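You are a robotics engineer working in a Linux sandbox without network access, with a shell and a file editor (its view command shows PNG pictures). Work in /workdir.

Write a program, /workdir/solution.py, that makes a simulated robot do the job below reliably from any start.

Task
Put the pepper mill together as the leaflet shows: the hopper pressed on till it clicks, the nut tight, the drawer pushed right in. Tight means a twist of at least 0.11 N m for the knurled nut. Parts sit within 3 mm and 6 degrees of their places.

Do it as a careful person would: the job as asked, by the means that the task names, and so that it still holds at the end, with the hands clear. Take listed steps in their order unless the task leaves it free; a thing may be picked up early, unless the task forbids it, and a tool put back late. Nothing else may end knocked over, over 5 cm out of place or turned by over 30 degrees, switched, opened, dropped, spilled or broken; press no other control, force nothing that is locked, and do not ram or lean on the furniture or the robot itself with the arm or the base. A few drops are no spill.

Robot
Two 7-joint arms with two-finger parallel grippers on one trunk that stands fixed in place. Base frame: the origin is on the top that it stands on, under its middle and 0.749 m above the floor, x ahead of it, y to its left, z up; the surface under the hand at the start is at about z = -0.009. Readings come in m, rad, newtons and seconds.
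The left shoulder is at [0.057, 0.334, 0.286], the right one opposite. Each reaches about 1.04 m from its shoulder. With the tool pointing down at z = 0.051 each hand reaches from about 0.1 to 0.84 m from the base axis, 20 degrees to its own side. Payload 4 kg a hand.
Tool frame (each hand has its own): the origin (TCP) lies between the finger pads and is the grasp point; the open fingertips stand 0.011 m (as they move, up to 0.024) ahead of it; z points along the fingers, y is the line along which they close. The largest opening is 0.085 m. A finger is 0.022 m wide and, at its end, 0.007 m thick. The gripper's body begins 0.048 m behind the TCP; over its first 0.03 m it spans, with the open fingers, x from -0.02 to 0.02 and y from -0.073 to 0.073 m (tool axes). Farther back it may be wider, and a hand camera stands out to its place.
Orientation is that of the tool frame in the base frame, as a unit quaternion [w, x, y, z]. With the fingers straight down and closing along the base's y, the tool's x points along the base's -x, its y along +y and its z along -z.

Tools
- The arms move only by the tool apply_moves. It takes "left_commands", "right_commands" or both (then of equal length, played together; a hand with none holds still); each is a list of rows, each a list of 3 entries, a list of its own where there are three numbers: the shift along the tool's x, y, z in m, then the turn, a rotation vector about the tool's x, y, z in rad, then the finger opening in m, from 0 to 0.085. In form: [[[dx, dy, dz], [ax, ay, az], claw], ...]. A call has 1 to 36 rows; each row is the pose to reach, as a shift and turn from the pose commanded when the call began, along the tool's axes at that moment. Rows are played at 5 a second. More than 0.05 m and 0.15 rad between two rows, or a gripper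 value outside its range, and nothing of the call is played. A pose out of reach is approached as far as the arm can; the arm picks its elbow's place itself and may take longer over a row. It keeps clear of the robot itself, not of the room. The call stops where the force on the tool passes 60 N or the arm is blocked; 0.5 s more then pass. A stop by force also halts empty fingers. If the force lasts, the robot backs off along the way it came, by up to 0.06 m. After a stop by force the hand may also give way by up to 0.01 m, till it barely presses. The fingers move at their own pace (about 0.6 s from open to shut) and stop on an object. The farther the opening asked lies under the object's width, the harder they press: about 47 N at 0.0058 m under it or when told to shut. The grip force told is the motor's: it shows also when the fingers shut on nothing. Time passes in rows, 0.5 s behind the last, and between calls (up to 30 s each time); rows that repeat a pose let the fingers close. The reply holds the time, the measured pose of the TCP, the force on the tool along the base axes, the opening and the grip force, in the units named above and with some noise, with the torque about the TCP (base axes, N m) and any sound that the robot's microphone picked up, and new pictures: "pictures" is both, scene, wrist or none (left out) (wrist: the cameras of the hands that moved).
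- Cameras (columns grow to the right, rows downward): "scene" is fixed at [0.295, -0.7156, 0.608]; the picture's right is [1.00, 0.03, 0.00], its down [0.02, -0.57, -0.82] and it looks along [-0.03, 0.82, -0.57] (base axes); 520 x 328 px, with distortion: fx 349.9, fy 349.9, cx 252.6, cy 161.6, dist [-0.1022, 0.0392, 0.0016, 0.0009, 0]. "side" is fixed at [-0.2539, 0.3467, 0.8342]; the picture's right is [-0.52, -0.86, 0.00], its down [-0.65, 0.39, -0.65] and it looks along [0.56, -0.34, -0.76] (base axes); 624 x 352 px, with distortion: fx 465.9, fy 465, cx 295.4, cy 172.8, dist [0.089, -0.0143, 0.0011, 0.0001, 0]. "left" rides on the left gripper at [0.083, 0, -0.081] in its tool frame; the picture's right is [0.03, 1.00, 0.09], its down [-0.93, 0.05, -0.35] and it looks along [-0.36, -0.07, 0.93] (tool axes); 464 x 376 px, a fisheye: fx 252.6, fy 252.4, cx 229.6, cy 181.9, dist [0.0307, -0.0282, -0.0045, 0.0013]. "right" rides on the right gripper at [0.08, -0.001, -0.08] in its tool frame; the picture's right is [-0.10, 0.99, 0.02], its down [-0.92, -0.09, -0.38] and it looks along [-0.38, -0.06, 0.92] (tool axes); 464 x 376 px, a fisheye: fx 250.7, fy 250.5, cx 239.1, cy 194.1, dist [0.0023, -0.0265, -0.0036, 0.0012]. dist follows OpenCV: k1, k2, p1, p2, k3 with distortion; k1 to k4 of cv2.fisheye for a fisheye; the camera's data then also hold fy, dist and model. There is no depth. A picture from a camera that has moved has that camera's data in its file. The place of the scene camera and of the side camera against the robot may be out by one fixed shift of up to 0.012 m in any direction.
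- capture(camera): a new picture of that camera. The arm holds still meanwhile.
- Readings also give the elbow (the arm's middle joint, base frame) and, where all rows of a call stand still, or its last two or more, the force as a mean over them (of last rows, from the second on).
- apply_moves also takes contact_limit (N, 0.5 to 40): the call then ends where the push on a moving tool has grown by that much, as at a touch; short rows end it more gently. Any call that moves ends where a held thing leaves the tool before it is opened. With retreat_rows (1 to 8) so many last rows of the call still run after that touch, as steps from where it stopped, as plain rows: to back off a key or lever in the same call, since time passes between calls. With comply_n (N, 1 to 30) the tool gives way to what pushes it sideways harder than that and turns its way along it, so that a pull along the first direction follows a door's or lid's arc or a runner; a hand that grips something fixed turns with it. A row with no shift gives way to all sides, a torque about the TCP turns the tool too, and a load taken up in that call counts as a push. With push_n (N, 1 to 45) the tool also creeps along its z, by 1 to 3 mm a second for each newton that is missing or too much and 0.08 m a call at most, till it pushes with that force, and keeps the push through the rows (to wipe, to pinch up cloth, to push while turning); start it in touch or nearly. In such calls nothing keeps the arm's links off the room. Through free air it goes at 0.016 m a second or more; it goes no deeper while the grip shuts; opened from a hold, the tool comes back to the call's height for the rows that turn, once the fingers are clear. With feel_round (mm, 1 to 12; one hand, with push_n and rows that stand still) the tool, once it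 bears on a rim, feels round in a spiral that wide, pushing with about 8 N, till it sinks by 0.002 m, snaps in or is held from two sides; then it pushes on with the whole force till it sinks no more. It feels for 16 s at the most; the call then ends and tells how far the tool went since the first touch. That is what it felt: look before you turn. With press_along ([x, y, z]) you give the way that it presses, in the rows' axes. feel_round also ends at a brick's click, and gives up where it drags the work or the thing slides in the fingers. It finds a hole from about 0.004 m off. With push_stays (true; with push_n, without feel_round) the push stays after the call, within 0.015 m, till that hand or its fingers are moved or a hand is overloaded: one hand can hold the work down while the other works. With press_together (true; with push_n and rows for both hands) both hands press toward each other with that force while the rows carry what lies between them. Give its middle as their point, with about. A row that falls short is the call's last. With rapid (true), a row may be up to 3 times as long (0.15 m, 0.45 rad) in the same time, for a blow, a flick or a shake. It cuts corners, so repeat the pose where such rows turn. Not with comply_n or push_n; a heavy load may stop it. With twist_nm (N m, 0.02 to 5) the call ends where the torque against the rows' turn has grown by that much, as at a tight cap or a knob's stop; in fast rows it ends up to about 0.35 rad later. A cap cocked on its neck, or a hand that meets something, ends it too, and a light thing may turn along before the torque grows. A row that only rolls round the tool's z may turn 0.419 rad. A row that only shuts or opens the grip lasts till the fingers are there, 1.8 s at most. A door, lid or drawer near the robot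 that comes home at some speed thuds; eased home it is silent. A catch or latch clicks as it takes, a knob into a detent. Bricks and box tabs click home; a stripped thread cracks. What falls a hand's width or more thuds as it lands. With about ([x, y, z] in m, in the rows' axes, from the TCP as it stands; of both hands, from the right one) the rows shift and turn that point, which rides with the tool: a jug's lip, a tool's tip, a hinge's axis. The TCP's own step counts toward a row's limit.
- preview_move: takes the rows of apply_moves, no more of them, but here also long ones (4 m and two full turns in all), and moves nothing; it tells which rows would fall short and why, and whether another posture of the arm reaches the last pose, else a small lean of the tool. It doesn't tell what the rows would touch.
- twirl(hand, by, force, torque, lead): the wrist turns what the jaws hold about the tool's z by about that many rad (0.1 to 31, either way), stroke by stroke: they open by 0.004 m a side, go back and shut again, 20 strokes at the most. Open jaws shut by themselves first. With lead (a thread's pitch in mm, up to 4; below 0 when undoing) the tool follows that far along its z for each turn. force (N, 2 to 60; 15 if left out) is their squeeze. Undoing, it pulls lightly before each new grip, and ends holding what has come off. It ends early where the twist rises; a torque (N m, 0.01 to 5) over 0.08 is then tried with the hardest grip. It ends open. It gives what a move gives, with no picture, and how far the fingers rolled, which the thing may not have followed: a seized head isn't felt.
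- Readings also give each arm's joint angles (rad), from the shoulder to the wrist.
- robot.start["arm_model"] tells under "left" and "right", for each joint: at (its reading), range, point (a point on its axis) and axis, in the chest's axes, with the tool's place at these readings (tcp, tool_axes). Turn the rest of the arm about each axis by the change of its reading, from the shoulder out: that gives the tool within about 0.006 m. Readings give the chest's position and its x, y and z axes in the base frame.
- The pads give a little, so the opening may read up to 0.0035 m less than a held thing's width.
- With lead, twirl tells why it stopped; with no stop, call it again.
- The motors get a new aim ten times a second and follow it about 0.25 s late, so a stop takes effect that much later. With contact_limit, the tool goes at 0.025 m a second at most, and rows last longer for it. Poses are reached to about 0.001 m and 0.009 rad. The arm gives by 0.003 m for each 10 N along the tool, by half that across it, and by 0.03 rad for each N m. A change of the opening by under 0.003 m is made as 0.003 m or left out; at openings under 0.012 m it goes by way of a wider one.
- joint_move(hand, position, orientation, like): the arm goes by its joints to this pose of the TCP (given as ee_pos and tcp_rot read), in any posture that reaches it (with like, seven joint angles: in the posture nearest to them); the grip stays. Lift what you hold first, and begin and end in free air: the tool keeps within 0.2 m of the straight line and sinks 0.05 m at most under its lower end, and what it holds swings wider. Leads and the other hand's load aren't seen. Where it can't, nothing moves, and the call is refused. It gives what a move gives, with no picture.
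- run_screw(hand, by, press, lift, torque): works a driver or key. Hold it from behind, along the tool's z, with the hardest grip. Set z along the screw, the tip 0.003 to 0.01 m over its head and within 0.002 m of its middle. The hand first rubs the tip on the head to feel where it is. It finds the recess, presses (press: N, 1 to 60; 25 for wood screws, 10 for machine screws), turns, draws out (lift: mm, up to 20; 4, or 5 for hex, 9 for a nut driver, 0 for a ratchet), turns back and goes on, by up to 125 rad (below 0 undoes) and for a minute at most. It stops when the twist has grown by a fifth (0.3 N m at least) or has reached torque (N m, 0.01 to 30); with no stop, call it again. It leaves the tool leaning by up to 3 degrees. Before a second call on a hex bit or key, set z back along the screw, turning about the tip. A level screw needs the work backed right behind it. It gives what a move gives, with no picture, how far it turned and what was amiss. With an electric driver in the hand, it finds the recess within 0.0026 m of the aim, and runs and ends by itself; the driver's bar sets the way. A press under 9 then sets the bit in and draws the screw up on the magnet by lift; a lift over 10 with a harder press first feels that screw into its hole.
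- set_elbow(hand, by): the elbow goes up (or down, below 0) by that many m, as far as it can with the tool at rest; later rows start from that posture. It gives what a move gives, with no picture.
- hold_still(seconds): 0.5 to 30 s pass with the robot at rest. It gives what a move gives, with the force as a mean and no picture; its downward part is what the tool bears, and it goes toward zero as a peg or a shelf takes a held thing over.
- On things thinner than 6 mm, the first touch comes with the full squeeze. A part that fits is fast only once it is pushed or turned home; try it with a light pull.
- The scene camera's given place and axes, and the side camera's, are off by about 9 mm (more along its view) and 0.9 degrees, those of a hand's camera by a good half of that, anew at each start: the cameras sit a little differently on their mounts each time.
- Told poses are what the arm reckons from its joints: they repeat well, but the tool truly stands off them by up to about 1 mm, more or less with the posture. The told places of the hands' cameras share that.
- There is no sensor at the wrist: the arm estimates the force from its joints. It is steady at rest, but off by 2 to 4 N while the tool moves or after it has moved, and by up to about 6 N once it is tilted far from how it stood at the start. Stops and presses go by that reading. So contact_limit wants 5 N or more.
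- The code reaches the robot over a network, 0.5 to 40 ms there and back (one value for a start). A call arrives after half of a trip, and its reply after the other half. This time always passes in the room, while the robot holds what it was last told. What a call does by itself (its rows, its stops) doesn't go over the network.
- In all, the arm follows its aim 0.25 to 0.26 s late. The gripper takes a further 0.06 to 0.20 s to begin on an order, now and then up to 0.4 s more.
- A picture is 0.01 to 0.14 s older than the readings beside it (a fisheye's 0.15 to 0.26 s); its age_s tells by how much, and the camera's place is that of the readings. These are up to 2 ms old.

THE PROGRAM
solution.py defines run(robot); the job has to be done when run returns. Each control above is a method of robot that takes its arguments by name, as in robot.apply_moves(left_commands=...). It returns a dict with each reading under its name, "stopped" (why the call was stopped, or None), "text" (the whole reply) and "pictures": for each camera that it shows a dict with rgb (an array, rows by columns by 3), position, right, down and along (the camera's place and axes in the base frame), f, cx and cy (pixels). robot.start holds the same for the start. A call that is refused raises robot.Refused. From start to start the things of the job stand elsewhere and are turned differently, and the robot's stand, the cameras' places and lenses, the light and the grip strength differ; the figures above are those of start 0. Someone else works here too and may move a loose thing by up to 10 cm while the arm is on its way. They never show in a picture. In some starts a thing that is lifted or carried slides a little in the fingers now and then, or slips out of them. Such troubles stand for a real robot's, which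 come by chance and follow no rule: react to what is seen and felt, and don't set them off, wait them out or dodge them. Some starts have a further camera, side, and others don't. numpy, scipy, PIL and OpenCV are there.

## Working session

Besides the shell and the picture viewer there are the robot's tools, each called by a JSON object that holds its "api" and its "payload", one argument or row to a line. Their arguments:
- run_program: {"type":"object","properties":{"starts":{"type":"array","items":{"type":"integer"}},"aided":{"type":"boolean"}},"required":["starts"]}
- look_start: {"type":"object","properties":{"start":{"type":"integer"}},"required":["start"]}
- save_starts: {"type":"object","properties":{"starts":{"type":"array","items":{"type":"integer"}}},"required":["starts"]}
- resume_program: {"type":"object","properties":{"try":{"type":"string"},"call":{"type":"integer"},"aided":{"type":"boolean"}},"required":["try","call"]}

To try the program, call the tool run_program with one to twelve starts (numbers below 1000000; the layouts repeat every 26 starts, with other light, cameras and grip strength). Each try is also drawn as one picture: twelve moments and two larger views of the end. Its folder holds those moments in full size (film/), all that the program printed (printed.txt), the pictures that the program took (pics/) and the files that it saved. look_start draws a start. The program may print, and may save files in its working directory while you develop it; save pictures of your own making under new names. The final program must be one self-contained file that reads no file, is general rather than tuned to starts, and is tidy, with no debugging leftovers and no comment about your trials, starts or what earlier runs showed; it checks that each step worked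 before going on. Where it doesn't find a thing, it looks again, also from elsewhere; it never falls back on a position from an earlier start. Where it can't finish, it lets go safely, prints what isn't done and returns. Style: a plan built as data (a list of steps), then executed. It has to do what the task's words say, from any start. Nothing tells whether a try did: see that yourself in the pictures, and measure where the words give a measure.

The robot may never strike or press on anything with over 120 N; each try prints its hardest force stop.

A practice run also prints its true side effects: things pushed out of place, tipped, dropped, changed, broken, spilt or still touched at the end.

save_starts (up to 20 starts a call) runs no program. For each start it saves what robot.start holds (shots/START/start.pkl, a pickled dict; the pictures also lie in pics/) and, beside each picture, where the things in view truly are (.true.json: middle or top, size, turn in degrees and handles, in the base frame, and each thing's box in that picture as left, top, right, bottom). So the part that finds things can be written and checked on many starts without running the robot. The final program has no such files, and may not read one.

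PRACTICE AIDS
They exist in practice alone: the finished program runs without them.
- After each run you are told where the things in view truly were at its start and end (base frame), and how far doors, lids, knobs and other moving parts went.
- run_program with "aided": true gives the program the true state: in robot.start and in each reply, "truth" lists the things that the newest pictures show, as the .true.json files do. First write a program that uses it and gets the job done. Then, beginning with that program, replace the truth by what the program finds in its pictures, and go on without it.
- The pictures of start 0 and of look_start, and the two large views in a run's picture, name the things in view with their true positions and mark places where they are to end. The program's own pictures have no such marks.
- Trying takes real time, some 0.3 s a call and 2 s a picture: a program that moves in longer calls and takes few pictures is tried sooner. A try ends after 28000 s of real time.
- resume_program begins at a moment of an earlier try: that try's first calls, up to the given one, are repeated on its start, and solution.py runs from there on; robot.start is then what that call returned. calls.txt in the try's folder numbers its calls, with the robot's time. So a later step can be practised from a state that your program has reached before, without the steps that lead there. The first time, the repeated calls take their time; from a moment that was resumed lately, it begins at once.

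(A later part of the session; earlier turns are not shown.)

{"api": "run_program", "payload": {
  "starts": [64,65,66,67,68,69,70,71]
}}

```text
start 64: the program ran to its end; ended at 1275 s after 758 calls; force stops 0; side effects: none; picture: runs/053_start64/film.png
truly, at the start (base frame, m): pepper mill case middle [0.701, -0.328, 0.031], turned -122.0 degrees; grinder spindle middle [0.342, -0.313, 0.043], turned 132.0 degrees; burr ring middle [0.727, -0.484, 0.0], turned 4.0 degrees; hopper lid middle [0.526, -0.188, -0.004], turned 174.0 degrees; crank middle [0.426, -0.237, 0.007], turned -40.0 degrees; pepper drawer middle [0.488, -0.546, 0.009], turned 38.0 degrees; brass hopper middle [0.788, -0.532, 0.007], turned -18.0 degrees; knurled nut middle [0.574, -0.365, -0.001], turned 41.0 degrees; pepper mill leaflet middle [0.279, -0.61, 0.122], turned 118.0 degrees; spindle block middle [0.342, -0.313, 0.001], turned 168.0 degrees; wide pane middle [0.22, -0.079, 0.057], turned -137.0 degrees; brass finial middle [0.326, -0.12, 0.001], turned 133.0 degrees; pillar candle middle [0.232, -0.23, 0.023], turned 170.0 degrees; wide pane middle [0.189, -0.047, 0.057], turned -137.0 degrees; brass finial middle [0.318, -0.189, 0.001], turned 138.0 degrees; brass finial middle [0.258, -0.117, 0.001], turned 138.0 degrees
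truly, at the end (base frame, m): pepper mill case middle [0.707, -0.345, 0.031], turned -129.0 degrees; grinder spindle middle [0.707, -0.345, 0.087], turned -39.0 degrees; burr ring middle [0.706, -0.344, 0.071], turned 167.0 degrees; hopper lid middle [0.707, -0.345, 0.11], turned -66.0 degrees; crank middle [0.688, -0.369, 0.13], turned -130.0 degrees; pepper drawer middle [0.695, -0.335, 0.018], turned -129.0 degrees; brass hopper middle [0.707, -0.345, 0.087], turned 83.0 degrees; knurled nut middle [0.706, -0.346, 0.133], turned 52.0 degrees
the burr ring in the case: the burr ring has been moved
The pepper mill is put together.

start 65: the program ran to its end; ended at 1242 s after 751 calls; force stops 0; side effects: none; picture: runs/053_start65/film.png
truly, at the start (base frame, m): pepper mill case middle [0.365, -0.257, 0.032], turned 115.0 degrees; grinder spindle middle [0.172, -0.232, 0.044], turned 16.0 degrees; burr ring middle [0.309, 0.098, 0.002], turned 144.0 degrees; hopper lid middle [0.343, -0.106, -0.002], turned -111.0 degrees; crank middle [0.268, -0.099, 0.009], turned 114.0 degrees; pepper drawer middle [0.219, 0.017, 0.01], turned 145.0 degrees; brass hopper middle [0.066, 0.193, 0.009], turned 43.0 degrees; knurled nut middle [0.194, 0.349, 0.001], turned 54.0 degrees; pepper mill leaflet middle [0.566, -0.086, 0.129], turned -93.0 degrees; pillar candle middle [0.351, -0.401, 0.024], turned -104.0 degrees; wide pane middle [0.282, -0.517, 0.057], turned 5.0 degrees; brass finial middle [0.312, -0.456, 0.003], turned -87.0 degrees; wide pane middle [0.286, -0.56, 0.057], turned 5.0 degrees; brass finial middle [0.293, -0.41, 0.003], turned -55.0 degrees; narrow pane middle [0.29, -0.603, 0.057], turned 5.0 degrees; lantern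 leaflet middle [0.601, -0.764, 0.129], turned -88.0 degrees
truly, at the end (base frame, m): pepper mill case middle [0.331, -0.252, 0.032], turned 154.0 degrees; burr ring middle [0.331, -0.252, 0.072], turned -145.0 degrees; hopper lid middle [0.331, -0.252, 0.11], turned -56.0 degrees; crank middle [0.305, -0.238, 0.131], turned 152.0 degrees; pepper drawer middle [0.338, -0.238, 0.02], turned 154.0 degrees; brass hopper middle [0.331, -0.252, 0.088], turned 60.0 degrees; knurled nut middle [0.33, -0.252, 0.134], turned -78.0 degrees
The pepper mill is put together.

start 66: the program ran to its end; ended at 1601 s after 940 calls; force stops 0; side effects: none; picture: runs/053_start66/film.png
truly, at the start (base frame, m): pepper mill case middle [0.258, 0.197, 0.038], turned -94.0 degrees; grinder spindle middle [0.068, 0.096, 0.049], turned 77.0 degrees; burr ring middle [0.321, 0.392, 0.009], turned -154.0 degrees; hopper lid middle [0.047, 0.2, 0.004], turned -35.0 degrees; crank middle [0.276, -0.014, 0.015], turned -126.0 degrees; pepper drawer middle [0.175, 0.33, 0.017], turned -61.0 degrees; brass hopper middle [0.264, 0.511, 0.015], turned 85.0 degrees; knurled nut middle [-0.014, 0.405, 0.008], turned 1.0 degrees; pepper mill leaflet middle [0.489, 0.291, 0.124], turned -80.0 degrees; pillar candle middle [0.317, -0.127, 0.034], turned -43.0 degrees; brass finial middle [0.231, -0.07, 0.01], turned -111.0 degrees; brass finial middle [0.168, -0.042, 0.01], turned -122.0 degrees; brass finial middle [0.22, -0.113, 0.01], turned -90.0 degrees; wide pane middle [0.228, -0.193, 0.062], turned 6.0 degrees; wide pane middle [0.232, -0.235, 0.062], turned 6.0 degrees; brass finial middle [0.173, -0.142, 0.01], turned -84.0 degrees
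truly, at the end (base frame, m): pepper mill case middle [0.244, 0.181, 0.038], turned -8.0 degrees; grinder spindle middle [0.245, 0.181, 0.091], turned -9.0 degrees; burr ring middle [0.245, 0.181, 0.076], turned 128.0 degrees; hopper lid middle [0.245, 0.181, 0.113], turned -133.0 degrees; crank middle [0.273, 0.176, 0.133], turned -10.0 degrees; pepper drawer middle [0.241, 0.166, 0.026], turned -8.0 degrees; brass hopper middle [0.244, 0.181, 0.092], turned 116.0 degrees; knurled nut middle [0.246, 0.181, 0.136], turned -80.0 degrees
The pepper mill is put together.

start 67: the program ran to its end; ended at 1243 s after 722 calls; force stops 0; side effects: none; picture: runs/053_start67/film.png
truly, at the start (base frame, m): pepper mill case middle [0.312, 0.088, 0.036], turned 0.0 degrees; grinder spindle middle [0.114, -0.045, 0.048], turned -64.0 degrees; burr ring middle [0.325, 0.349, 0.006], turned 162.0 degrees; hopper lid middle [0.249, -0.045, 0.002], turned -153.0 degrees; crank middle [0.198, 0.091, 0.013], turned -95.0 degrees; pepper drawer middle [0.179, 0.235, 0.014], turned 85.0 degrees; brass hopper middle [0.227, 0.456, 0.013], turned 80.0 degrees; knurled nut middle [0.375, 0.161, 0.005], turned 137.0 degrees; pepper mill leaflet middle [0.553, 0.084, 0.122], turned -102.0 degrees; pillar candle middle [0.353, -0.212, 0.027], turned -145.0 degrees; spindle block middle [0.114, -0.045, 0.007], turned -87.0 degrees; brass finial middle [0.245, -0.227, 0.008], turned -80.0 degrees; brass finial middle [0.183, -0.188, 0.008], turned -102.0 degrees; brass finial middle [0.23, -0.28, 0.008], turned -90.0 degrees; wide pane middle [0.26, -0.339, 0.057], turned -6.0 degrees; brass finial middle [0.18, -0.28, 0.008], turned -90.0 degrees
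truly, at the end (base frame, m): pepper mill case middle [0.307, 0.097, 0.036], turned -1.0 degrees; grinder spindle middle [0.307, 0.097, 0.091], turned 0.0 degrees; burr ring middle [0.307, 0.097, 0.075], turned 82.0 degrees; hopper lid middle [0.307, 0.097, 0.113], turned 115.0 degrees; crank middle [0.336, 0.097, 0.133], turned 0.0 degrees; pepper drawer middle [0.306, 0.081, 0.024], turned -1.0 degrees; brass hopper middle [0.307, 0.097, 0.091], turned -27.0 degrees; knurled nut middle [0.308, 0.097, 0.136], turned -123.0 degrees
The pepper mill is put together.

start 68: the program ran to its end; ended at 1269 s after 743 calls; force stops 0; side effects: none; picture: runs/053_start68/film.png
truly, at the start (base frame, m): pepper mill case middle [0.392, 0.025, 0.033], turned -96.0 degrees; grinder spindle middle [0.492, -0.192, 0.046], turned -87.0 degrees; burr ring middle [0.341, -0.103, 0.002], turned -53.0 degrees; hopper lid middle [0.627, 0.044, -0.002], turned -30.0 degrees; crank middle [0.501, -0.041, 0.009], turned -146.0 degrees; pepper drawer middle [0.262, -0.103, 0.011], turned 33.0 degrees; brass hopper middle [0.097, -0.124, 0.009], turned -164.0 degrees; knurled nut middle [0.305, -0.235, 0.001], turned -54.0 degrees; pepper mill leaflet middle [0.453, 0.237, 0.135], turned -4.0 degrees; spindle block middle [0.492, -0.192, 0.002], turned 9.0 degrees; brass finial middle [0.669, -0.12, 0.002], turned 3.0 degrees; brass finial middle [0.699, -0.089, 0.002], turned 14.0 degrees; pillar candle middle [0.735, 0.075, 0.024], turned 38.0 degrees; brass finial middle [0.754, -0.095, 0.002], turned 22.0 degrees
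truly, at the end (base frame, m): pepper mill case middle [0.406, 0.016, 0.033], turned -100.0 degrees; grinder spindle middle [0.405, 0.015, 0.091], turned 172.0 degrees; burr ring middle [0.405, 0.016, 0.074], turned 118.0 degrees; hopper lid middle [0.405, 0.016, 0.114], turned 137.0 degrees; crank middle [0.4, -0.015, 0.136], turned -99.0 degrees; pepper drawer middle [0.39, 0.019, 0.021], turned -100.0 degrees; brass hopper middle [0.406, 0.016, 0.091], turned 33.0 degrees; knurled nut middle [0.405, 0.015, 0.138], turned 119.0 degrees
The pepper mill is put together.

start 69: the program ran to its end; ended at 3125 s after 1795 calls; force stops 0; side effects: none; picture: runs/053_start69/film.png
truly, at the start (base frame, m): pepper mill case middle [0.286, 0.112, 0.04], turned -19.0 degrees; grinder spindle middle [0.197, 0.012, 0.052], turned -83.0 degrees; burr ring middle [0.162, 0.448, 0.008], turned -46.0 degrees; hopper lid middle [0.064, 0.163, 0.003], turned 83.0 degrees; crank middle [0.133, 0.106, 0.015], turned -162.0 degrees; pepper drawer middle [0.288, 0.334, 0.017], turned -136.0 degrees; brass hopper middle [0.322, 0.492, 0.015], turned -86.0 degrees; knurled nut middle [0.137, 0.333, 0.007], turned 63.0 degrees; pepper mill leaflet middle [0.552, 0.103, 0.128], turned -77.0 degrees; pillar candle middle [0.339, -0.168, 0.03], turned -47.0 degrees; brass finial middle [0.275, -0.115, 0.008], turned -92.0 degrees; spindle block middle [0.197, 0.012, 0.008], turned -87.0 degrees; brass finial middle [0.225, -0.143, 0.008], turned -63.0 degrees; brass finial middle [0.24, -0.186, 0.008], turned -48.0 degrees; wide pane middle [0.256, -0.279, 0.056], turned -3.0 degrees; brass finial middle [0.196, -0.215, 0.008], turned -103.0 degrees
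truly, at the end (base frame, m): pepper mill case middle [0.121, 0.106, 0.046], turned -58.0 degrees; grinder spindle middle [0.197, 0.01, 0.052], turned -82.0 degrees; burr ring middle [0.162, 0.448, 0.008], turned -46.0 degrees; hopper lid middle [0.064, 0.163, 0.003], turned 82.0 degrees; crank middle [0.038, 0.095, 0.015], turned 156.0 degrees; pepper drawer middle [0.288, 0.334, 0.017], turned -136.0 degrees; brass hopper middle [0.322, 0.492, 0.015], turned -86.0 degrees; knurled nut middle [0.137, 0.333, 0.007], turned 63.0 degrees
the case in reach of both hands: the case was not found
the case in reach of both hands: the case was not found
the case in reach of both hands: the case was not found
the case in reach of both hands: the case was not found
the case in reach of both hands: the case was not found
the case in reach of both hands: the case was not found
the case in reach of both hands: the case was not found
the case in reach of both hands: the case was not found
the case in reach of both hands: the case was not found
the case in reach of both hands: the case was not found
the case in reach of both hands: the case was not found
the case in reach of both hands: the case was not found
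Not done: the case in reach of both hands; the spindle in the case; the burr ring in the case; the hopper on the case; the hopper clicked home; the lid on the hopper; the crank on the spindle's square; the crank seen on the spindle; the nut on the thread; the nut tight; the crank pointing as on the leaflet; the drawer in its opening; the drawer right in

start 70: the program ran to its end; ended at 1421 s after 890 calls; force stops 0; side effects: none; picture: runs/053_start70/film.png
truly, at the start (base frame, m): pepper mill case middle [0.078, -0.17, 0.036], turned -64.0 degrees; grinder spindle middle [0.231, -0.259, 0.048], turned 87.0 degrees; burr ring middle [0.272, 0.033, 0.007], turned -53.0 degrees; hopper lid middle [0.268, -0.385, 0.002], turned -12.0 degrees; crank middle [0.336, -0.237, 0.013], turned 101.0 degrees; pepper drawer middle [0.263, -0.146, 0.015], turned -131.0 degrees; brass hopper middle [0.077, 0.135, 0.013], turned 76.0 degrees; knurled nut middle [0.096, 0.028, 0.006], turned -155.0 degrees; pillar candle middle [0.355, -0.488, 0.031], turned -77.0 degrees; pepper mill leaflet middle [0.5, -0.115, 0.128], turned -95.0 degrees; wide pane middle [0.247, -0.589, 0.06], turned -8.0 degrees; wide pane middle [0.241, -0.631, 0.06], turned -8.0 degrees; brass finial middle [0.258, -0.527, 0.007], turned -87.0 degrees; brass finial middle [0.255, -0.461, 0.007], turned -94.0 degrees; narrow pane middle [0.235, -0.673, 0.06], turned -8.0 degrees; brass finial middle [0.21, -0.521, 0.007], turned -84.0 degrees
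truly, at the end (base frame, m): pepper mill case middle [0.34, -0.048, 0.036], turned -81.0 degrees; grinder spindle middle [0.339, -0.049, 0.091], turned 10.0 degrees; burr ring middle [0.339, -0.048, 0.075], turned -156.0 degrees; hopper lid middle [0.339, -0.048, 0.113], turned -147.0 degrees; crank middle [0.344, -0.077, 0.134], turned -81.0 degrees; pepper drawer middle [0.324, -0.05, 0.024], turned -81.0 degrees; brass hopper middle [0.34, -0.048, 0.092], turned -45.0 degrees; knurled nut middle [0.339, -0.049, 0.136], turned 177.0 degrees
the case in reach of both hands: the part slipped out of the left hand
The pepper mill is put together.

start 71: the program ran to its end; ended at 1424 s after 866 calls; force stops 0; side effects: none; picture: runs/053_start71/film.png
truly, at the start (base frame, m): pepper mill case middle [0.32, -0.22, 0.032], turned 89.0 degrees; grinder spindle middle [0.078, -0.132, 0.044], turned 70.0 degrees; burr ring middle [0.23, 0.007, 0.002], turned -21.0 degrees; hopper lid middle [0.178, -0.149, -0.002], turned -127.0 degrees; crank middle [0.219, -0.076, 0.009], turned -27.0 degrees; pepper drawer middle [0.14, 0.036, 0.01], turned 179.0 degrees; brass hopper middle [0.248, 0.166, 0.009], turned -57.0 degrees; knurled nut middle [0.265, 0.295, 0.001], turned -13.0 degrees; pepper mill leaflet middle [0.546, -0.086, 0.12], turned -76.0 degrees; pillar candle middle [0.318, -0.385, 0.025], turned -64.0 degrees; wide pane middle [0.24, -0.469, 0.05], turned 29.0 degrees; wide pane middle [0.26, -0.502, 0.05], turned 29.0 degrees; brass finial middle [0.255, -0.375, 0.002], turned -121.0 degrees; narrow pane middle [0.279, -0.536, 0.05], turned 29.0 degrees; narrow pane middle [0.298, -0.57, 0.05], turned 29.0 degrees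; brass finial middle [0.232, -0.413, 0.002], turned -107.0 degrees
truly, at the end (base frame, m): pepper mill case middle [0.359, -0.231, 0.032], turned 175.0 degrees; grinder spindle middle [0.358, -0.231, 0.087], turned 170.0 degrees; burr ring middle [0.358, -0.231, 0.071], turned 68.0 degrees; hopper lid middle [0.359, -0.232, 0.109], turned 13.0 degrees; crank middle [0.329, -0.228, 0.13], turned 173.0 degrees; pepper drawer middle [0.361, -0.216, 0.02], turned 175.0 degrees; brass hopper middle [0.359, -0.231, 0.088], turned 123.0 degrees; knurled nut middle [0.358, -0.232, 0.133], turned 92.0 degrees
the case in reach of both hands: the part slipped out of the left hand
the hopper on the case: the hopper has been moved
The pepper mill is put together.
```

```bash
cd /workdir; ls dev dev/src; ls runs | tail -12; cat dev/lg.sh; cd dev; ./lg.sh 053_start69 0 250 | head -150
```

```text
dev:
base0.py
base1.py
build.sh
camu.py
collect.py
dat.py
debug.py
e1.py
e10.py
e11.py
e12.py
e13.py
e14.py
e2.py
e3.py
e4.py
e5.py
e6.py
e7.py
e8.py
e9.py
ed.py
ev.sh
handfit.py
judge.py
kp.py
lay.py
lg.sh
lint.py
mont.py
nuts.py
off.py
par.sh
resume.sh
showdata.py
src
t1.py
t10.py
t11.py
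t2.py
t3.py
t4.py
t5.py
t6.py
t7.py
t8.py
t9.py
tab.py
x_drawer.py
x_drop.py
x_lay.py
x_nut.py
x_prev.py

dev/src:
10_geometry.py
20_arm.py
30_view.py
40_shapes.py
45_parts.py
50_scene.py
60_hands.py
70_steps.py
050_start62
050_start63
051_start63
052_start63
053_start64
053_start65
053_start66
053_start67
053_start68
053_start69
053_start70
053_start71
#!/bin/bash
# lg.sh run from to  : condensed log between call numbers
awk -v a=${2:-0} -v b=${3:-99999} '{n=$1; gsub(/[\[\]]/,"",n); if(n+0>=a && n+0<=b || $1 !~ /^\[/) print}' /workdir/runs/$1/log.txt | grep -v 'joint_move None' | grep -Ev "${4:-XXXX}" | cut -c1-200
[0] == the table surveyed 0.0 0
[76] search lid [[0.35, 0.1, 0.08]]
[76] search case [[0.45, 0.01, 0.01]]
[76] search drawer [[0.43, 0.15, 0.05]]
[76] search spindle in its block [[0.45, 0.09, 0.09]]
[76] search hopper [[0.46, 0.15, 0.07]]
[76] search crank [[0.28, 0.03, 0.03]]
[76] search burr ring [[0.5, 0.13, 0.12]]
[76] search nut [[0.12, 0.02, 0.02]]
[89] search lid [[0.62, 0.11, 0.06]]
[89] search case [[0.44, 0.01, 0.01]]
[89] search drawer [[0.43, 0.15, 0.05]]
[89] search spindle in its block [[0.46, 0.09, 0.09]]
[89] search hopper [[0.49, 0.15, 0.07]]
[89] search crank [[0.29, 0.03, 0.03]]
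[89] search burr ring [[0.5, 0.13, 0.12]]
[89] search nut [[0.33, 0.03, 0.02]]
[89] == the parts found 147.7 89
[89] == the table's height felt 147.7 89
[100] table -0.00221764536946474 -0.001778306008897449
[101] == the case in reach of both hands 186.4 101
[119] track case 1 0.63 [ 2.02 -0.35]
[119] shades [-0.1258673132505591, 0.06604559576862178, 0.6482486051794926, 0.04703869910867566]
[119] places [(array([0.29, 0.11]), -1.9, 109.93, 'right'), (array([0.3 , 0.15]), -1.5, 0.14, 'right')]
[119] hold case ('right', 0.0, 32, 0.0) 0.0
[129] track case 2 0.32 [-0.05 -0.02]
[129] hold case ('right', 0.0, 32, 0.0) 0.0
[132] track case 1 0.51 [-0.08 -0.59]
[138] grip case 32.3 33.5 [-0.07  0.41  0.3 ]
[139] bias [ 0.    0.17 -0.  ]
[147]   > apply_moves None [] thud 247.4
[169] track case 1 0.0 [-2.62  0.29]
[169] search case [[]]
[177] search case [[]]
[177] search case [[]]
[192] search case [[]]
[192] search case [[]]
[207] search case [[]]
[207] search case [[]]
[210]   cramped right 0.02 [ 0.57 -0.33  0.75] [-0.    0.21  0.36]
[216]   cramped right 0.023 [0.   0.21 0.36] [-0.    0.2   0.41]
[222] search case [[0.01, 0.0, 0.0]]
[222] search case [[0.01, 0.0, 0.0]]
[229]   cramped left 0.056 [0.57 0.33 0.75] [0.   0.47 0.36]
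[241] search case [[0.01, 0.0, 0.0]]
[241] search case [[0.01, 0.0, 0.0]]
[241]   cramped left 0.06 [-0.    0.47  0.36] [ 0.32 -0.17  0.36]
```

```bash
cd /workdir; ls runs/053_start69 runs/053_start69/film | head -40; sed -n 130,172p runs/053_start69/calls.txt | cut -c1-260
```

```text
runs/053_start69:
calls.txt
film
film.png
kept.pkl
log.txt
pics
printed.txt
solution.py
states.pkl

runs/053_start69/film:
00_0s.png
01_69s.png
02_137s.png
03_293s.png
04_565s.png
05_780s.png
06_1067s.png
07_1317s.png
08_1800s.png
09_2456s.png
10_2725s.png
11_3125s.png
130 226.0 s apply_moves
131 226.8 s apply_moves
132 226.8 s capture
133 228.9 s apply_moves
134 231.0 s apply_moves
135 231.7 s apply_moves
136 232.4 s apply_moves
137 233.2 s apply_moves
138 234.8 s apply_moves
139 234.8 s capture
140 236.2 s apply_moves
141 237.7 s apply_moves
142 238.4 s apply_moves
143 240.1 s apply_moves
144 242.7 s apply_moves
145 243.6 s apply_moves
146 245.1 s apply_moves
147 247.4 s apply_moves
148 249.6 s apply_moves
149 251.7 s joint_move
150 253.6 s apply_moves
151 254.3 s apply_moves
152 256.9 s apply_moves
153 259.2 s apply_moves
154 259.9 s apply_moves
155 259.9 s capture
156 261.5 s apply_moves
157 263.0 s apply_moves
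158 263.7 s apply_moves
159 263.7 s capture
160 265.7 s apply_moves
161 267.7 s joint_move
162 269.6 s apply_moves
163 270.3 s apply_moves
164 270.3 s capture
165 271.8 s apply_moves
166 273.4 s apply_moves
167 275.4 s joint_move
168 276.1 s apply_moves
169 276.1 s capture
170 278.5 s apply_moves
171 279.2 s apply_moves
172 279.2 s capture
```

```bash
cd /workdir/dev; cat src/60_hands.py
```

```text
# ---------------------------------------------------------------------------- looking and handling

SAFE_HEIGHT = 0.37
STATIONS = [(0.37, 0.33, 0.0), (0.37, 0.33, -2.0), (0.62, 0.28, 0.0), (0.56, 0.2, 2.4),
            (0.5, 0.05, -1.5), (0.3, 0.08, 0.0), (0.18, 0.05, -1.5)]  # x, y, heading; mirrored on the right
LEANS = (0.0, 0.15, -0.15, 0.3, -0.3, 0.45, -0.45, 0.6, -0.6, 0.8, -0.8)
STEEP_LEANS = (0.8, -0.8, 0.65, -0.65, 0.95, -0.95)
CLOSE, HIGH = (0.06, 0.1, 0.15), (0.37, 0.42, 0.49)  # how far back a hand stands to look
OUT = 100.0  # the strain of a pose that cannot be taken
NO_VIEW = 8.0  # the cost of a viewpoint that is not worth taking


@dataclass
class Hold:
    """Which arm takes a part and how, and to which pose it can bring it that way."""
    form: Kind
    arm: Arm
    grip: Grip
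    tool: np.ndarray  # in the part's frame
    goal: np.ndarray
    source: np.ndarray = None  # the part's pose when it was taken
    bias: np.ndarray = None  # how far off that pose the hand's camera saw it, in the tool's axes
    tries: int = 0  # how many setbacks may pass before the part is put down again

    @property
    def kind(self):
        return self.form.part

    @property
    def frame(self):
        return self.arm.tool @ np.linalg.inv(self.tool)


class Handler:
    """Finds, picks up and puts down the parts, by poses that are in reach and have room."""

    def __init__(self, robot):
        self.rig = Rig(robot)
        self.scene = Scene(self.rig.fixed_solids())
        self.worker = None  # the arm that works over the mill
        self.held = None
        self.misses = []  # where parts were expected and not met with
        self.unsteady = [NUT]  # the forms that are pinched crosswise first, to centre them
        self.fumbles = 0  # the tries in a row that have not picked a part up
        self.barred = {arm: [] for arm in self.rig.arms}  # poses that an arm failed to take

    def strain(self, arm, tools, opening, but=(), extra=()):
        """How awkward tool poses are: 0 with room and reach to spare, OUT or more if impossible."""
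        scene = self.scene
        postures, margin = arm.solve(tools)
        strain = np.where(margin > 0.02, 1 - ramp(margin, 0, 0.3), OUT)
        strain += 1.5 - 1.5 * ramp(postures[..., 5], 0.1, 0.4) + ramp(np.abs(postures[..., 4]), 1.1, 1.5)
        strain += 3 * ramp(np.abs(postures[..., 0]), 1.9, 2.6) + 3 * ramp(-postures[..., 1], 0.0, 0.35)
        for pose_failed in self.barred[arm]:
            change = np.linalg.inv(pose_failed) @ tools
            strain += 4 * (length(place_of(change)) < 0.06) * (np.trace(change, axis1=-2, axis2=-1) > 3.95)
        inside = margin > 0.02
        if inside.any():
            centres, radii = arm.balls(tools[inside], opening)
            room = clearance(scene.solids(*but) + list(extra), centres, radii)
            room = np.minimum(room, (centres[..., 2] - radii - scene.table)[:, radii > 0.01].min(1))
            own = clearance(scene.fixed + list(extra), centres, radii)
            cost = OUT * (room < 0.001) + 3 * (1 - ramp(room, 0, 0.012)) + 3 * (1 - ramp(own, 0, 0.035))
            if scene.clutter:
                cost += (0.012 - clearance([scene.clutter], centres, radii)).clip(0) * 200
            strain[inside] += cost
        return strain

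    def in_the_way(self, arm):
        scene = self.scene
        table = Solid(pose((scene.table - 0.1) * UP), (2, 2, 0.1))
        return [table] + scene.solids() + self.rig.other(arm).solids() + [scene.clutter] * bool(scene.clutter)

    def park(self, arm):
        arm.park(self.in_the_way(arm))

    def go(self, arm, tool, alone=True):
        if alone:
            self.park(self.rig.other(arm))
        try:
            arm.travel(tool, self.in_the_way(arm))
        except Setback:
            self.barred[arm].append(tool)
            raise

    def look(self, arm):
        picture = self.rig.call("capture", camera=arm.name)["pictures"][arm.name]
        fingers = hand_balls(arm.width)
        fingers = fingers[fingers[:, 2] > -0.09]
        columns = [(*each.shoulder[:2], z, 0.048) for each in self.rig.arms for z in np.arange(0.04, 0.3, 0.04)]
        hidden = np.vstack([np.c_[carry(arm.tool, fingers[:, :3]), fingers[:, 3] + 0.001], columns])
        first = 6 * self.rig.arms.index(arm)
        view = View(picture, self.scene.gauge[first:first + 6], hidden)
        keep(self, arm, picture, hidden)  # DEBUG
        return view

    def viewpoint(self, arm, target, heading, backs=CLOSE):
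        """The best pose from which the hand points at a target with its camera on a given side."""
        back, lean, toward = (grid.ravel() for grid in np.meshgrid(backs, (0, 0.25, 0.5, 0.75), around(8)))
        tools = pose(target, hand_axes(heading, lean, toward)) @ pose(-back[:, None] * UP)
        cost = self.strain(arm, tools, WIDE_OPEN) + 3 * lean + 10 * (back - backs[0])
        cost += OUT * (tools[:, 2, 3] < target[2] + backs[0] - 0.02)
        sight = np.linspace(target + 0.01 * UP, carry(tools, [CAMERA])[:, 0], 20, axis=1)
        cost += OUT * (clearance(self.scene.fixed + self.scene.boards, sight, 0.004) < 0)
        cost += 2 * (clearance(self.scene.solids(), sight[:, 2:], 0.004) < 0)
        return min(cost.min(), NO_VIEW), tools[cost.argmin()]

    def opposite_viewpoints(self, arm, target, backs=CLOSE):
        options = [self.viewpoint(arm, target, heading, backs) for heading in around(12)]
        return min(zip(options[:6], options[6:]), key=lambda pair: sum(map(FIRST, pair)))

    def tour(self, viewpoints_for, arms=None):
        """Views from the viewpoints of the arm that takes them best, in the order that spares its wrist."""
        options = {arm: viewpoints_for(arm) for arm in arms or self.rig.arms}
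        arm = min(options, key=lambda arm: sum(map(FIRST, options[arm])) + 4 * bool(len(arm.load)))
        tools = [tool for cost, tool in options[arm] if cost < NO_VIEW]
        tools.sort(key=lambda tool: arm.solve(tool)[0][6], reverse=bool(arm.posture[6] > 0))
        views = []
        for tool in tools:
            self.open_wide(arm)
            try:
                self.go(arm, tool)
                views.append(self.look(arm))
            except Setback:
                if self.held or self.rig.reply["stopped"]:
                    raise
        return views

    def open_wide(self, arm):
        if arm.claw < WIDE_OPEN and not len(arm.load):
            self.rise(arm, WIDE_OPEN)
            arm.fingers(WIDE_OPEN)

    def rise(self, arm, opening):
        """Lifts the hand till it has room for this opening."""
        lifts = np.arange(0, 0.2, 0.02)
        roomy = arm.room(shifted(arm.tool, lifts[:, None] * UP), self.scene.solids(), opening) > 0.012
        if roomy.argmax():
            arm.nudge(lifts[roomy.argmax()] * UP, 0.02)

    def top_of(self, form, frame=None):
        points = self.scene.points_of(form, frame)
        return np.r_[middle_of(points)[:2], points[:, 2].max()]

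    def examine(self, form, frame):
        """Looks from all round at what may be a part, and notes how it lies; tells whether it is there."""
        scene, kind, target = self.scene, form.part, self.top_of(form, frame)
        views = self.tour(lambda arm: [self.viewpoint(arm, target, heading) for heading in around(4)])
        least = 0.065 if kind in FAINT else SURE
        if not views or not scene.search(kind.forms, scene.chart(kind, views, target, 0.07), least, 2):
            return False
        if kind is NUT:
            scene.settle_nut(views)
        return True

    def find(self, kind):
        """Searches the table from above: where the part was last seen, among the others, and then farther out."""
        scene, views, doubtful = self.scene, [], []
        middle = np.mean([pose((0.3, 0, 0)), *scene.places.values()], 0)
        last = scene.lost.get(kind, scene.hints.get(kind, middle))
        spots = scene.clutter.spots(scene.table, 0.04, 0.16)
        spots = spots[scene.vacant(kind, spots + 0.004 * UP)]
        remoteness = np.minimum(length(spots - place_of(last)), 0.1 + length(spots - place_of(middle)))
        spots = spots[np.argsort(remoteness)]
        while len(spots) and len(views) < 28:
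            target, spots = spots[0], spots[length(spots - spots[0]) > 0.07]
            fresh = self.tour(lambda arm: self.opposite_viewpoints(arm, target, HIGH))
            if not fresh:
                continue
            chart = scene.chart(kind, fresh, target, 0.33)
            if kind is CASE and scene.search([CASE], chart):
                return
            for merit, form, frame in scene.matches(kind.forms, chart):
                doubts = sum(length(place_of(frame - each)) < 0.015 for each in self.misses)
                if kind in scene.lost:
                    away = length(place_of(frame @ scene.within(form) - last)[:2])
                    taken = scene.clutter.distance(place_of(frame)[None])[0] < 0
                    doubts += (taken and away > 0.03) - 0.6 * (away < 0.07)
                doubtful.append((merit / (1 + doubts), form, frame))
            if self.sift(doubtful, SURE):
                return
            views += chart.views
            spots = spots[tones_at(views, spots)[1] < 0.5]
        if not self.sift(doubtful, 0.05):
            raise Setback(f"the {kind.name} was not found")

    def sift(self, matches, least):
        """Examines the best few matches and strikes them off; tells whether one was the part."""
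        for _ in range(4):
            merit, form, frame = max(matches, key=FIRST, default=(0, None, None))
            if merit < least:
                break
            if self.examine(form, frame):
                return True
            matches[:] = [each for each in matches if length(place_of(each[2] - frame)) > 0.03]
        return False

    def missed(self, form, reason):
        """Notes that a part is not where it was thought to be, and returns the setback."""
        self.scene.lost[form.part] = self.scene.pose_of(form)
        self.misses.append(self.scene.places[form])
        return Setback(f"the {form.name} {reason}")

    def locate(self, kind):
        """The form in which a part lies on the table; it is looked for if that is not known."""
        scene = self.scene
        if kind is SPINDLE and kind in scene.lost and BLOCK in scene.places:
            views = self.tour(lambda arm: self.opposite_viewpoints(arm, self.top_of(STAND, scene.places[BLOCK])))
            if views and scene.track(BLOCK, views) and scene.spindle_in_block(views):
                self.unsteady.append(STAND)
                scene.forget(SPINDLE)
                scene.places[STAND] = scene.places.pop(BLOCK)
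        if kind in scene.lost or not scene.form_of(kind):
            self.find(kind)
        return scene.form_of(kind)

    def inspect(self, form, arms=None):
        """Measures a part from close by, and sees whether the things round it have been moved."""
        scene, before = self.scene, self.scene.places[form]
        views = self.tour(lambda arm: self.opposite_viewpoints(arm, self.top_of(form)), arms)
        if not views or not scene.track(form, views):
            raise self.missed(form, "is not where it was seen")
        if length(place_of(scene.places[form] - before)) > 0.025:
            raise Setback(f"the {form.name} has been moved")
        if form is NUT and scene.settle_nut(views) is not NUT:
            self.examine(NUT, before)
            raise Setback("the nut does not seem to stand upright")
        for other, frame in list(scene.places.items()):
            if (other is not form and tones_at(views, scene.points_of(other))[1].min() > 0.15
                    and scene.likeness(other, frame, views, strict=False) < 0.15):
                scene.search([other], scene.chart(other, views, place_of(frame), 0.17))
        return views

    def ways(self, form, arms=None, grips=None, leans=LEANS):
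        """The ways to hold a part: the arm, the grip, the tool's poses in the part's frame, and a cost."""
        for lean, arm, grip in itertools.product(leans, arms or self.rig.arms, grips or form.grips):
            cost = 4 * abs(abs(lean) - leans[0]) + (abs(lean) != leans[0])
            cost += 0.5 * (arm is not self.worker) + 1.5 * form.grips.index(grip)
            yield arm, grip, np.linalg.inv(self.scene.within(form)) @ grip.holds(self.scene.size, lean), cost

    def choose_hold(self, form, goals, costs, least=14.0, **limits):
        """The easiest way to take a part to one of the goals, each a run of its poses; or None."""
        scene, best = self.scene, None
        raised = shifted(scene.pose_of(form), np.outer((0, 0.05), UP))[:, None]
        for arm, grip, holds, cost in self.ways(form, **limits):
            width = grip.width * MM * scene.size
            taking = cost + self.strain(arm, raised @ holds, width + grip.spare * MM, [form]).max(0)
            for index in np.argsort(taking)[:3 if len(holds) > 8 else 8]:
                if taking[index] < least:
                    total = self.strain(arm, goals @ holds[index], width + 0.008, [form]).max(1) + costs
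                    if taking[index] + total.min() < least:
                        least = taking[index] + total.min()
                        best = Hold(form, arm, grip, holds[index], goals[total.argmin(), -1])
        note("hold", form.name, best and (best.arm.name, round(np.pi - tilt_of(raised[0, 0] @ best.tool), 2), best.grip.width, round(float(tilt_of(best.goal)), 1)), round(least, 2))  # DEBUG
        return best

    def above(self, hold):
        """The pose from which the hand goes down to a part."""
        tool = self.scene.pose_of(hold.form) @ hold.tool
        return shifted(tool, max(0.045, self.top_of(hold.form)[2] + 0.04 - tool[2, 3]) * UP)

    def take(self, hold, views):
        """Picks a part up, after a last look from just above it."""
        scene, form, arm = self.scene, hold.form, hold.arm
        crosswise = [replace(hold, tool=spun(pose(), turn) @ hold.tool) for turn in (1.57, -1.57, 1.0, -1.0)]
        strain = self.strain(arm, scene.pose_of(form) @ [each.tool for each in crosswise], 0.038, [form])
        twice = form in self.unsteady and strain.min() < 6
        first = crosswise[(strain + (0, 0, 1, 1)).argmin()] if twice else hold
        if arm.room(self.above(first), self.in_the_way(arm)) < 0.02:
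            arm.fingers((hold.grip.width * scene.size + hold.grip.spare) * MM)
        self.go(arm, self.above(first))
        view, before = self.look(arm), scene.places[form]
        if (tones_at(scene.unblocked(form, [view]), scene.points_of(form))[1] > 0.02).mean() > 0.6:
            merit = scene.track(form, [view])
            if not merit:
                raise self.missed(form, "is not under the hand")
            if length(place_of(scene.places[form] - before)) > (0.005 if merit > SURE else 0.011):
                raise Setback(f"the {form.name} has been moved")
            learn = form in ON_THE_TABLE and form is not NUT
            scene.places[form] = scene.pinpoint(form, before, views + [view], learn)[0]
        check(self, form)  # DEBUG
        if first is not hold:
            self.pinch(first)
            arm.fingers(arm.width + hold.grip.spare * MM)
            arm.line(self.above(first), 0.015)
        self.pick_up(hold)

    def pinch(self, hold):
        """Shuts the fingers on a part, which centres it between them."""
        scene, form, arm = self.scene, hold.form, hold.arm
        width, aim = hold.grip.width * MM * scene.size, scene.pose_of(form) @ hold.tool
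        if not arm.is_at(self.above(hold), 0.01, 0.2):
            self.go(arm, self.above(hold))
        arm.fingers(width + hold.grip.spare * MM)
        try:
            tool = self.reach_down(hold, aim)
        except Setback:
            self.barred[arm].append(aim)
            raise
        arm.fingers(width - hold.grip.slack * MM - 0.005)
        note("grip", form.name, round(arm.width * 1000, 1), round(width * 1000, 1), step_between(tool, arm.tool)[0] * 1000)  # DEBUG
        if abs(arm.width - width + 0.0008) > hold.grip.slack * MM:
            raise self.missed(form, "is not between the fingers as it should be")
        closing = arm.tool[:3, 1]
        shift = place_of(tool - aim) + closing * (place_of(arm.tool - tool) @ closing)
        scene.places[form] = shifted(scene.places[form], shift)

    def reach_down(self, hold, tool):
        """Lowers the open hand round a part; for a flat part, it feels for the table."""
        arm, width = hold.arm, hold.grip.width * MM * self.scene.size
        if hold.grip.z > 2 or self.scene.places[hold.form][2, 3] > self.scene.table + 0.05:
            arm.home_in(tool)
        else:
            arm.home_in(shifted(tool, 0.002 * UP))
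            if arm.creep(shifted(tool, -0.01 * UP), 0.001, 6):
                rise = hold.grip.z * MM - (fingertips(width) - fingertips(arm.width)) * tool[2, 2]
                note("table felt", (arm.tool[2, 3] + rise - tool[2, 3]) * 1000)  # DEBUG
                if arm.tool[2, 3] + rise > tool[2, 3] + 0.0035:
                    raise Setback(f"the fingers came down on the {hold.kind.name}")
                tool = shifted(tool, (arm.tool[2, 3] + rise - tool[2, 3]) * UP)
            arm.nudge(0.009 * UP, 0.01)
            for gap in (0.003, 0.001, 0.0):
                arm.line(shifted(tool, gap * UP))
        if not arm.is_at(tool, 0.0025, 0.04):
            raise Setback(f"the {arm.name} hand did not get down to the {hold.kind.name}")
        return tool

    def pick_up(self, hold):
        scene, arm = self.scene, hold.arm
        self.pinch(hold)
        hold.source, self.fumbles = scene.pose_of(hold.form), 0
        seen = scene.fit(hold.kind.shape, hold.source, [self.look(arm)], 0.003, free=(0, 1))[0]
        hold.bias = (place_of(seen - hold.source) @ arm.tool[:3, :3]).clip(-0.0015, 0.0015)
        note("bias", hold.bias * 1000)  # DEBUG
        hold.tool, self.held = np.linalg.inv(hold.source) @ arm.tool, hold
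        points = scene.points_of(hold.kind, np.linalg.inv(hold.tool))
        points = points[::len(points) // 60 + 1]
        arm.load = np.c_[points, np.full(len(points), 0.001)]
        if hold.form is STAND:
            scene.places[BLOCK] = scene.places[STAND]
        scene.forget(hold.kind)
        if hold.kind is not CASE and clearance(scene.solids_of(CASE), carry(arm.tool, points), 0) < 0.003:
            arm.creep(shifted(arm.tool, 0.025 * level(bearing(place_of(hold.source - scene.places[CASE])))))
        if arm.nudge(0.03 * UP, 0.01):
            raise Setback(f"the {hold.kind.name} did not come up")

    def sight_load(self, view):
        """Sees whether the held part has slid down or sagged in the fingers, and allows for it."""
        scene, hold = self.scene, self.held
        tool = hold.arm.tool @ pose(hold.bias)
        pads = pose(carry(tool, [0.008 * UP])[0], about(2, bearing(tool[:3, 1]) - np.pi / 2))
        within = np.linalg.inv(pads) @ tool @ np.linalg.inv(hold.tool)
        shape = hold.kind.shape.moved(pose(place_of(within) / scene.size, within[:3, :3]))
        free, sags = ((1, 2, 4), (0, 0.1, -0.1)) if hold.kind.sides else ((1, 2), (0,))
        found = [scene.fit(shape, pads @ pose(-drop * UP, about(1, sag)), [view], 0.003, free, pads[:3, :3])
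                 for drop in (0, 0.004, 0.008) for sag in sags]
        frame, support = max(found, key=SECOND)
        frame = frame if support > 1.15 * found[0][1] else found[0][0]
        (_, _, rise), (_, sag, _) = step_between(pads, frame)
        note("load", hold.kind.name, round(rise * 1000, 1), round(np.degrees(sag), 1), round(support, 2), round(found[0][1], 2))  # DEBUG
        if support > 0.22:
            change = pose(rise * (rise < -0.003) * UP, about(1, sag * (abs(sag) > 0.05)))
            hold.tool = np.linalg.inv(pads @ change @ within) @ tool

    def let_go(self, spare=0.012):
        arm, self.held = self.held.arm, None
        arm.load = arm.load[:0]
        arm.fingers(arm.width + spare)

    def put_down(self, frame):
        """Lowers the held part to a pose till it touches, and lets go of it."""
        scene, hold, arm = self.scene, self.held, self.held.arm
        tool = frame @ hold.tool
        self.go(arm, shifted(tool, 0.03 * UP))
        if not arm.creep(shifted(tool, 0.005 * UP), 0.005):
            arm.creep(shifted(tool, -0.008 * UP), 0.001, 6)
        if hold.kind is CASE or tilt_of(frame) < 0.05 and tilt_of(hold.source) < 0.05:
            scene.places[hold.kind] = frame
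        else:
            scene.lost[hold.kind] = frame
        self.let_go(hold.grip.spare * MM)
        arm.nudge(0.06 * UP, 0.015)

    def free_spots(self, radius, but=()):
        """Places on the table for a part, and for each how cramped it would stand there."""
        scene = self.scene
        spots = scene.clutter.spots(scene.table, 0.025, 0.0)
        gap = clearance(scene.solids(*but) + [scene.clutter], spots[:, None] + 0.01 * UP, radius)
        return spots[gap > 0.006], 2 - 2 * ramp(gap[gap > 0.006], 0, 0.045)

    def upright_strain(self, arm, spots, height, but=()):
        """For each spot, the mean strain of an upright hand that turns round above it."""
        tools = pose(spots[:, None] + height * UP, hand_axes(around(12)))
        return np.sort(self.strain(arm, tools, 0.05, but).clip(None, 6), 1)[:, :9].mean(1)

    def handy_places(self, kind, axes=np.eye(3)):
        """Poses on the table of a part that is tilted so, and what it costs the worker to take it there."""
        scene, arm = self.scene, self.worker
        points = scene.points_of(kind, pose(axes=axes))
        foot = np.r_[middle_of(points)[:2], points[:, 2].min()]
        spots, costs = self.free_spots(length((points - foot)[:, :2]).max(), [kind])
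        mine, other = (self.upright_strain(each, spots, 0.03, [kind]) for each in (arm, self.rig.other(arm)))
        costs += 2 * mine
        if CASE in scene.places:
            costs += 4 * np.abs(length(spots - place_of(scene.places[CASE])) - 0.2)
        best, turns = np.union1d(np.argsort(costs)[:25], np.argsort(costs + 2 * other)[:20]), around(12)
        goals = pose(spots[best, None], about(2, turns)) @ pose(-foot, axes)
        return goals.reshape(-1, 1, 4, 4), np.repeat(costs[best] - costs.min(), len(turns))

    def shove(self, form, bearings, cost_at):
        """Pushes a thing along the table with shut fingers, on one of the bearings, to where it costs least."""
        scene, frame, options = self.scene, self.scene.places[form], [(OUT / 2, None, None, None)]
        points, solids = scene.points_of(form), scene.solids(form) + [scene.clutter]
        middle, gap = np.r_[middle_of(points)[:2], scene.table], min(clearance(solids, points, 0), 0)
        roll, lean, toward = (grid.ravel() for grid in np.meshgrid(around(4), (0.1, 0.4, 0.7), around(8)))
        for way, far in itertools.product(level(bearings), (0.03, 0.06, 0.1)):
            lane = np.linspace(0.2, 1, 5)[:, None, None] * far * way
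            if clearance(solids, points + lane, 0).min() > gap - 0.003:
                behind = middle + (((points - middle) @ way).min() - 0.016) * way
                tips = behind + np.outer(0.002 + 0.01 * lean, UP)
                tools = pose(tips, hand_axes(bearing(way) + roll, lean, bearing(way) + toward))
                tools = tools @ pose(-fingertips(0) * UP)
                cost = cost_at(shifted(frame, lane[-1])) + 10 * far + 2 * lean + np.abs(np.cos(roll))
                for arm in self.rig.arms:
                    total = cost + self.strain(arm, shifted(tools, lane), 0, [form]).max(0)
                    total += self.strain(arm, shifted(tools, [[0 * UP], [0.06 * UP]]), 0).max(0)
                    options.append((total.min(), arm, tools[total.argmin()], far * way))
        cost, arm, tool, shift = min(options, key=FIRST)
        note("shove", form.name, cost, arm and arm.name, shift)  # DEBUG
        if not arm:
            raise Setback(f"there is no room to move the {form.name}")
        arm.fingers(0)
        self.go(arm, shifted(tool, 0.04 * UP))
        scene.lost[form.part] = scene.pose_of(form)
        arm.home_in(tool)
        arm.creep(shifted(tool, shift + 0.008 * unit(shift)), 0.004, 15)
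        scene.places[form] = shifted(frame, shift)
        arm.nudge(-0.01 * unit(shift), 0.005)
        arm.nudge(0.06 * UP, 0.015)

    def awkwardness(self, form, frames):
        """For poses of a part on the table, the strain of the hand that reaches it best."""
        return np.min([self.upright_strain(arm, place_of(frames), 0.03, [form]) for arm in self.rig.arms], 0) * 3

    def stopovers(self, form, goals, goal_costs, **limits):
        """Places on the table from which a part could be taken on to one of the goals, and their costs."""
        places, costs = self.handy_places(form.part, form.within[:3, :3])
        onward = np.full(len(places), OUT)
        for arm, grip, holds, cost in self.ways(form, **limits):
            opening = (grip.width * self.scene.size + grip.spare) * MM
            for hold in holds[::len(holds) // 8 or 1]:
                rest = cost + (self.strain(arm, goals @ hold, opening - 0.008, [form]).max(1) + goal_costs).min()
                if rest < 14:
                    onward = np.minimum(onward, rest + self.strain(arm, places[:, 0] @ hold, opening, [form]))
        return places, costs + onward - min(onward.min(), 14)

    def fetch(self, form, goals, **limits):
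        """Looks at a part and picks it up so that it can reach a goal; tells whether there is a way.

        `goals` is called anew after the look and gives the runs of poses and their costs.
        """
        hold = self.choose_hold(form, *goals(), **limits)
        if hold:
            views = self.inspect(form, [hold.arm])
            hold = self.choose_hold(form, *goals(), arms=[hold.arm], **limits)
            if hold:
                self.take(hold, views)
        return bool(hold)

    def fetch_or_shift(self, form, goals, leans):
        """Fetches a part by its first grip, and tells whether it has.

        Where there is no way, or that grip keeps failing, the part is moved to a better place instead.
        """
        limits, grips = {"grips": form.grips[:1], "leans": leans}, form.grips
        self.fumbles += 1
        if self.fumbles > 3 and self.fumbles % 2 == 0 and len(grips) > 1:
            grips = grips[1:]
        elif self.fetch(form, goals, **limits):
            return True
        if form is STAND:
            self.inspect(form)
            raise Setback(f"there is no way to take the {form.name}")
        if self.fetch(form, lambda: self.stopovers(form, *goals(), **limits), grips=grips, least=24):
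            self.put_down(self.held.goal)
        else:
            self.inspect(form)
            bearings = np.r_[yaw_of(self.scene.places[CASE]) + around(12), around(4)]
            self.shove(form, bearings, functools.partial(self.awkwardness, form))
        return False

    def turn_up(self, form):
        """Turns a part that has fallen over toward upright, as far as one grip can."""
        kind, lying = form.part, form.within[:3, :3]
        righted = about(1, -1.6) @ lying if tilt_of(lying) > 2 else np.eye(3)
        if kind is LID:  # leaning fingers cannot lay it flat, so it is left to tip the rest of the way
            righted = about(1, 1.15)
        if tilt_of(lying) > 3.1 and not kind.sides:  # it may be tipped to whichever side is handiest
            frames = spun(self.scene.places[form], around(16))
            tools = frames @ form.grips[0].holds(self.scene.size, -0.8)[0]
            strain = [self.strain(arm, spun(tools, turn), 0.07, [form])
                      for arm in self.rig.arms for turn in around(2)]
            self.scene.places[form] = frames[np.min(strain, 0).argmin()]
        if self.fetch_or_shift(form, lambda: self.handy_places(kind, righted), STEEP_LEANS):
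            self.put_down(self.held.goal)

    def free_hands(self):
        """After a setback: lifts the hands off the work and, unless it is worth keeping, puts their load down."""
        scene, hold = self.scene, self.held
        if hold and (not len(hold.arm.load) or hold.tries < -1):
            scene.lost[hold.kind] = hold.frame
            self.let_go()
        for arm in sorted(self.rig.arms, key=lambda arm: -arm.tool[2, 3]):
            if not len(arm.load) and arm.width > arm.claw + 0.002:
                arm.fingers(arm.width + 0.012)
            self.rise(arm, arm.width)
        if self.held:
            hold.tries -= 1
            if hold.tries < 0 and hold.form is STAND:
                self.put_down(hold.source)
            elif hold.tries < 0:
                goals, costs = self.handy_places(hold.kind, hold.form.within[:3, :3])
                costs += self.strain(hold.arm, goals[:, 0] @ hold.tool, hold.arm.width + 0.016)
                self.put_down(goals[costs.argmin(), 0] if costs.min() < OUT else hold.source)
```

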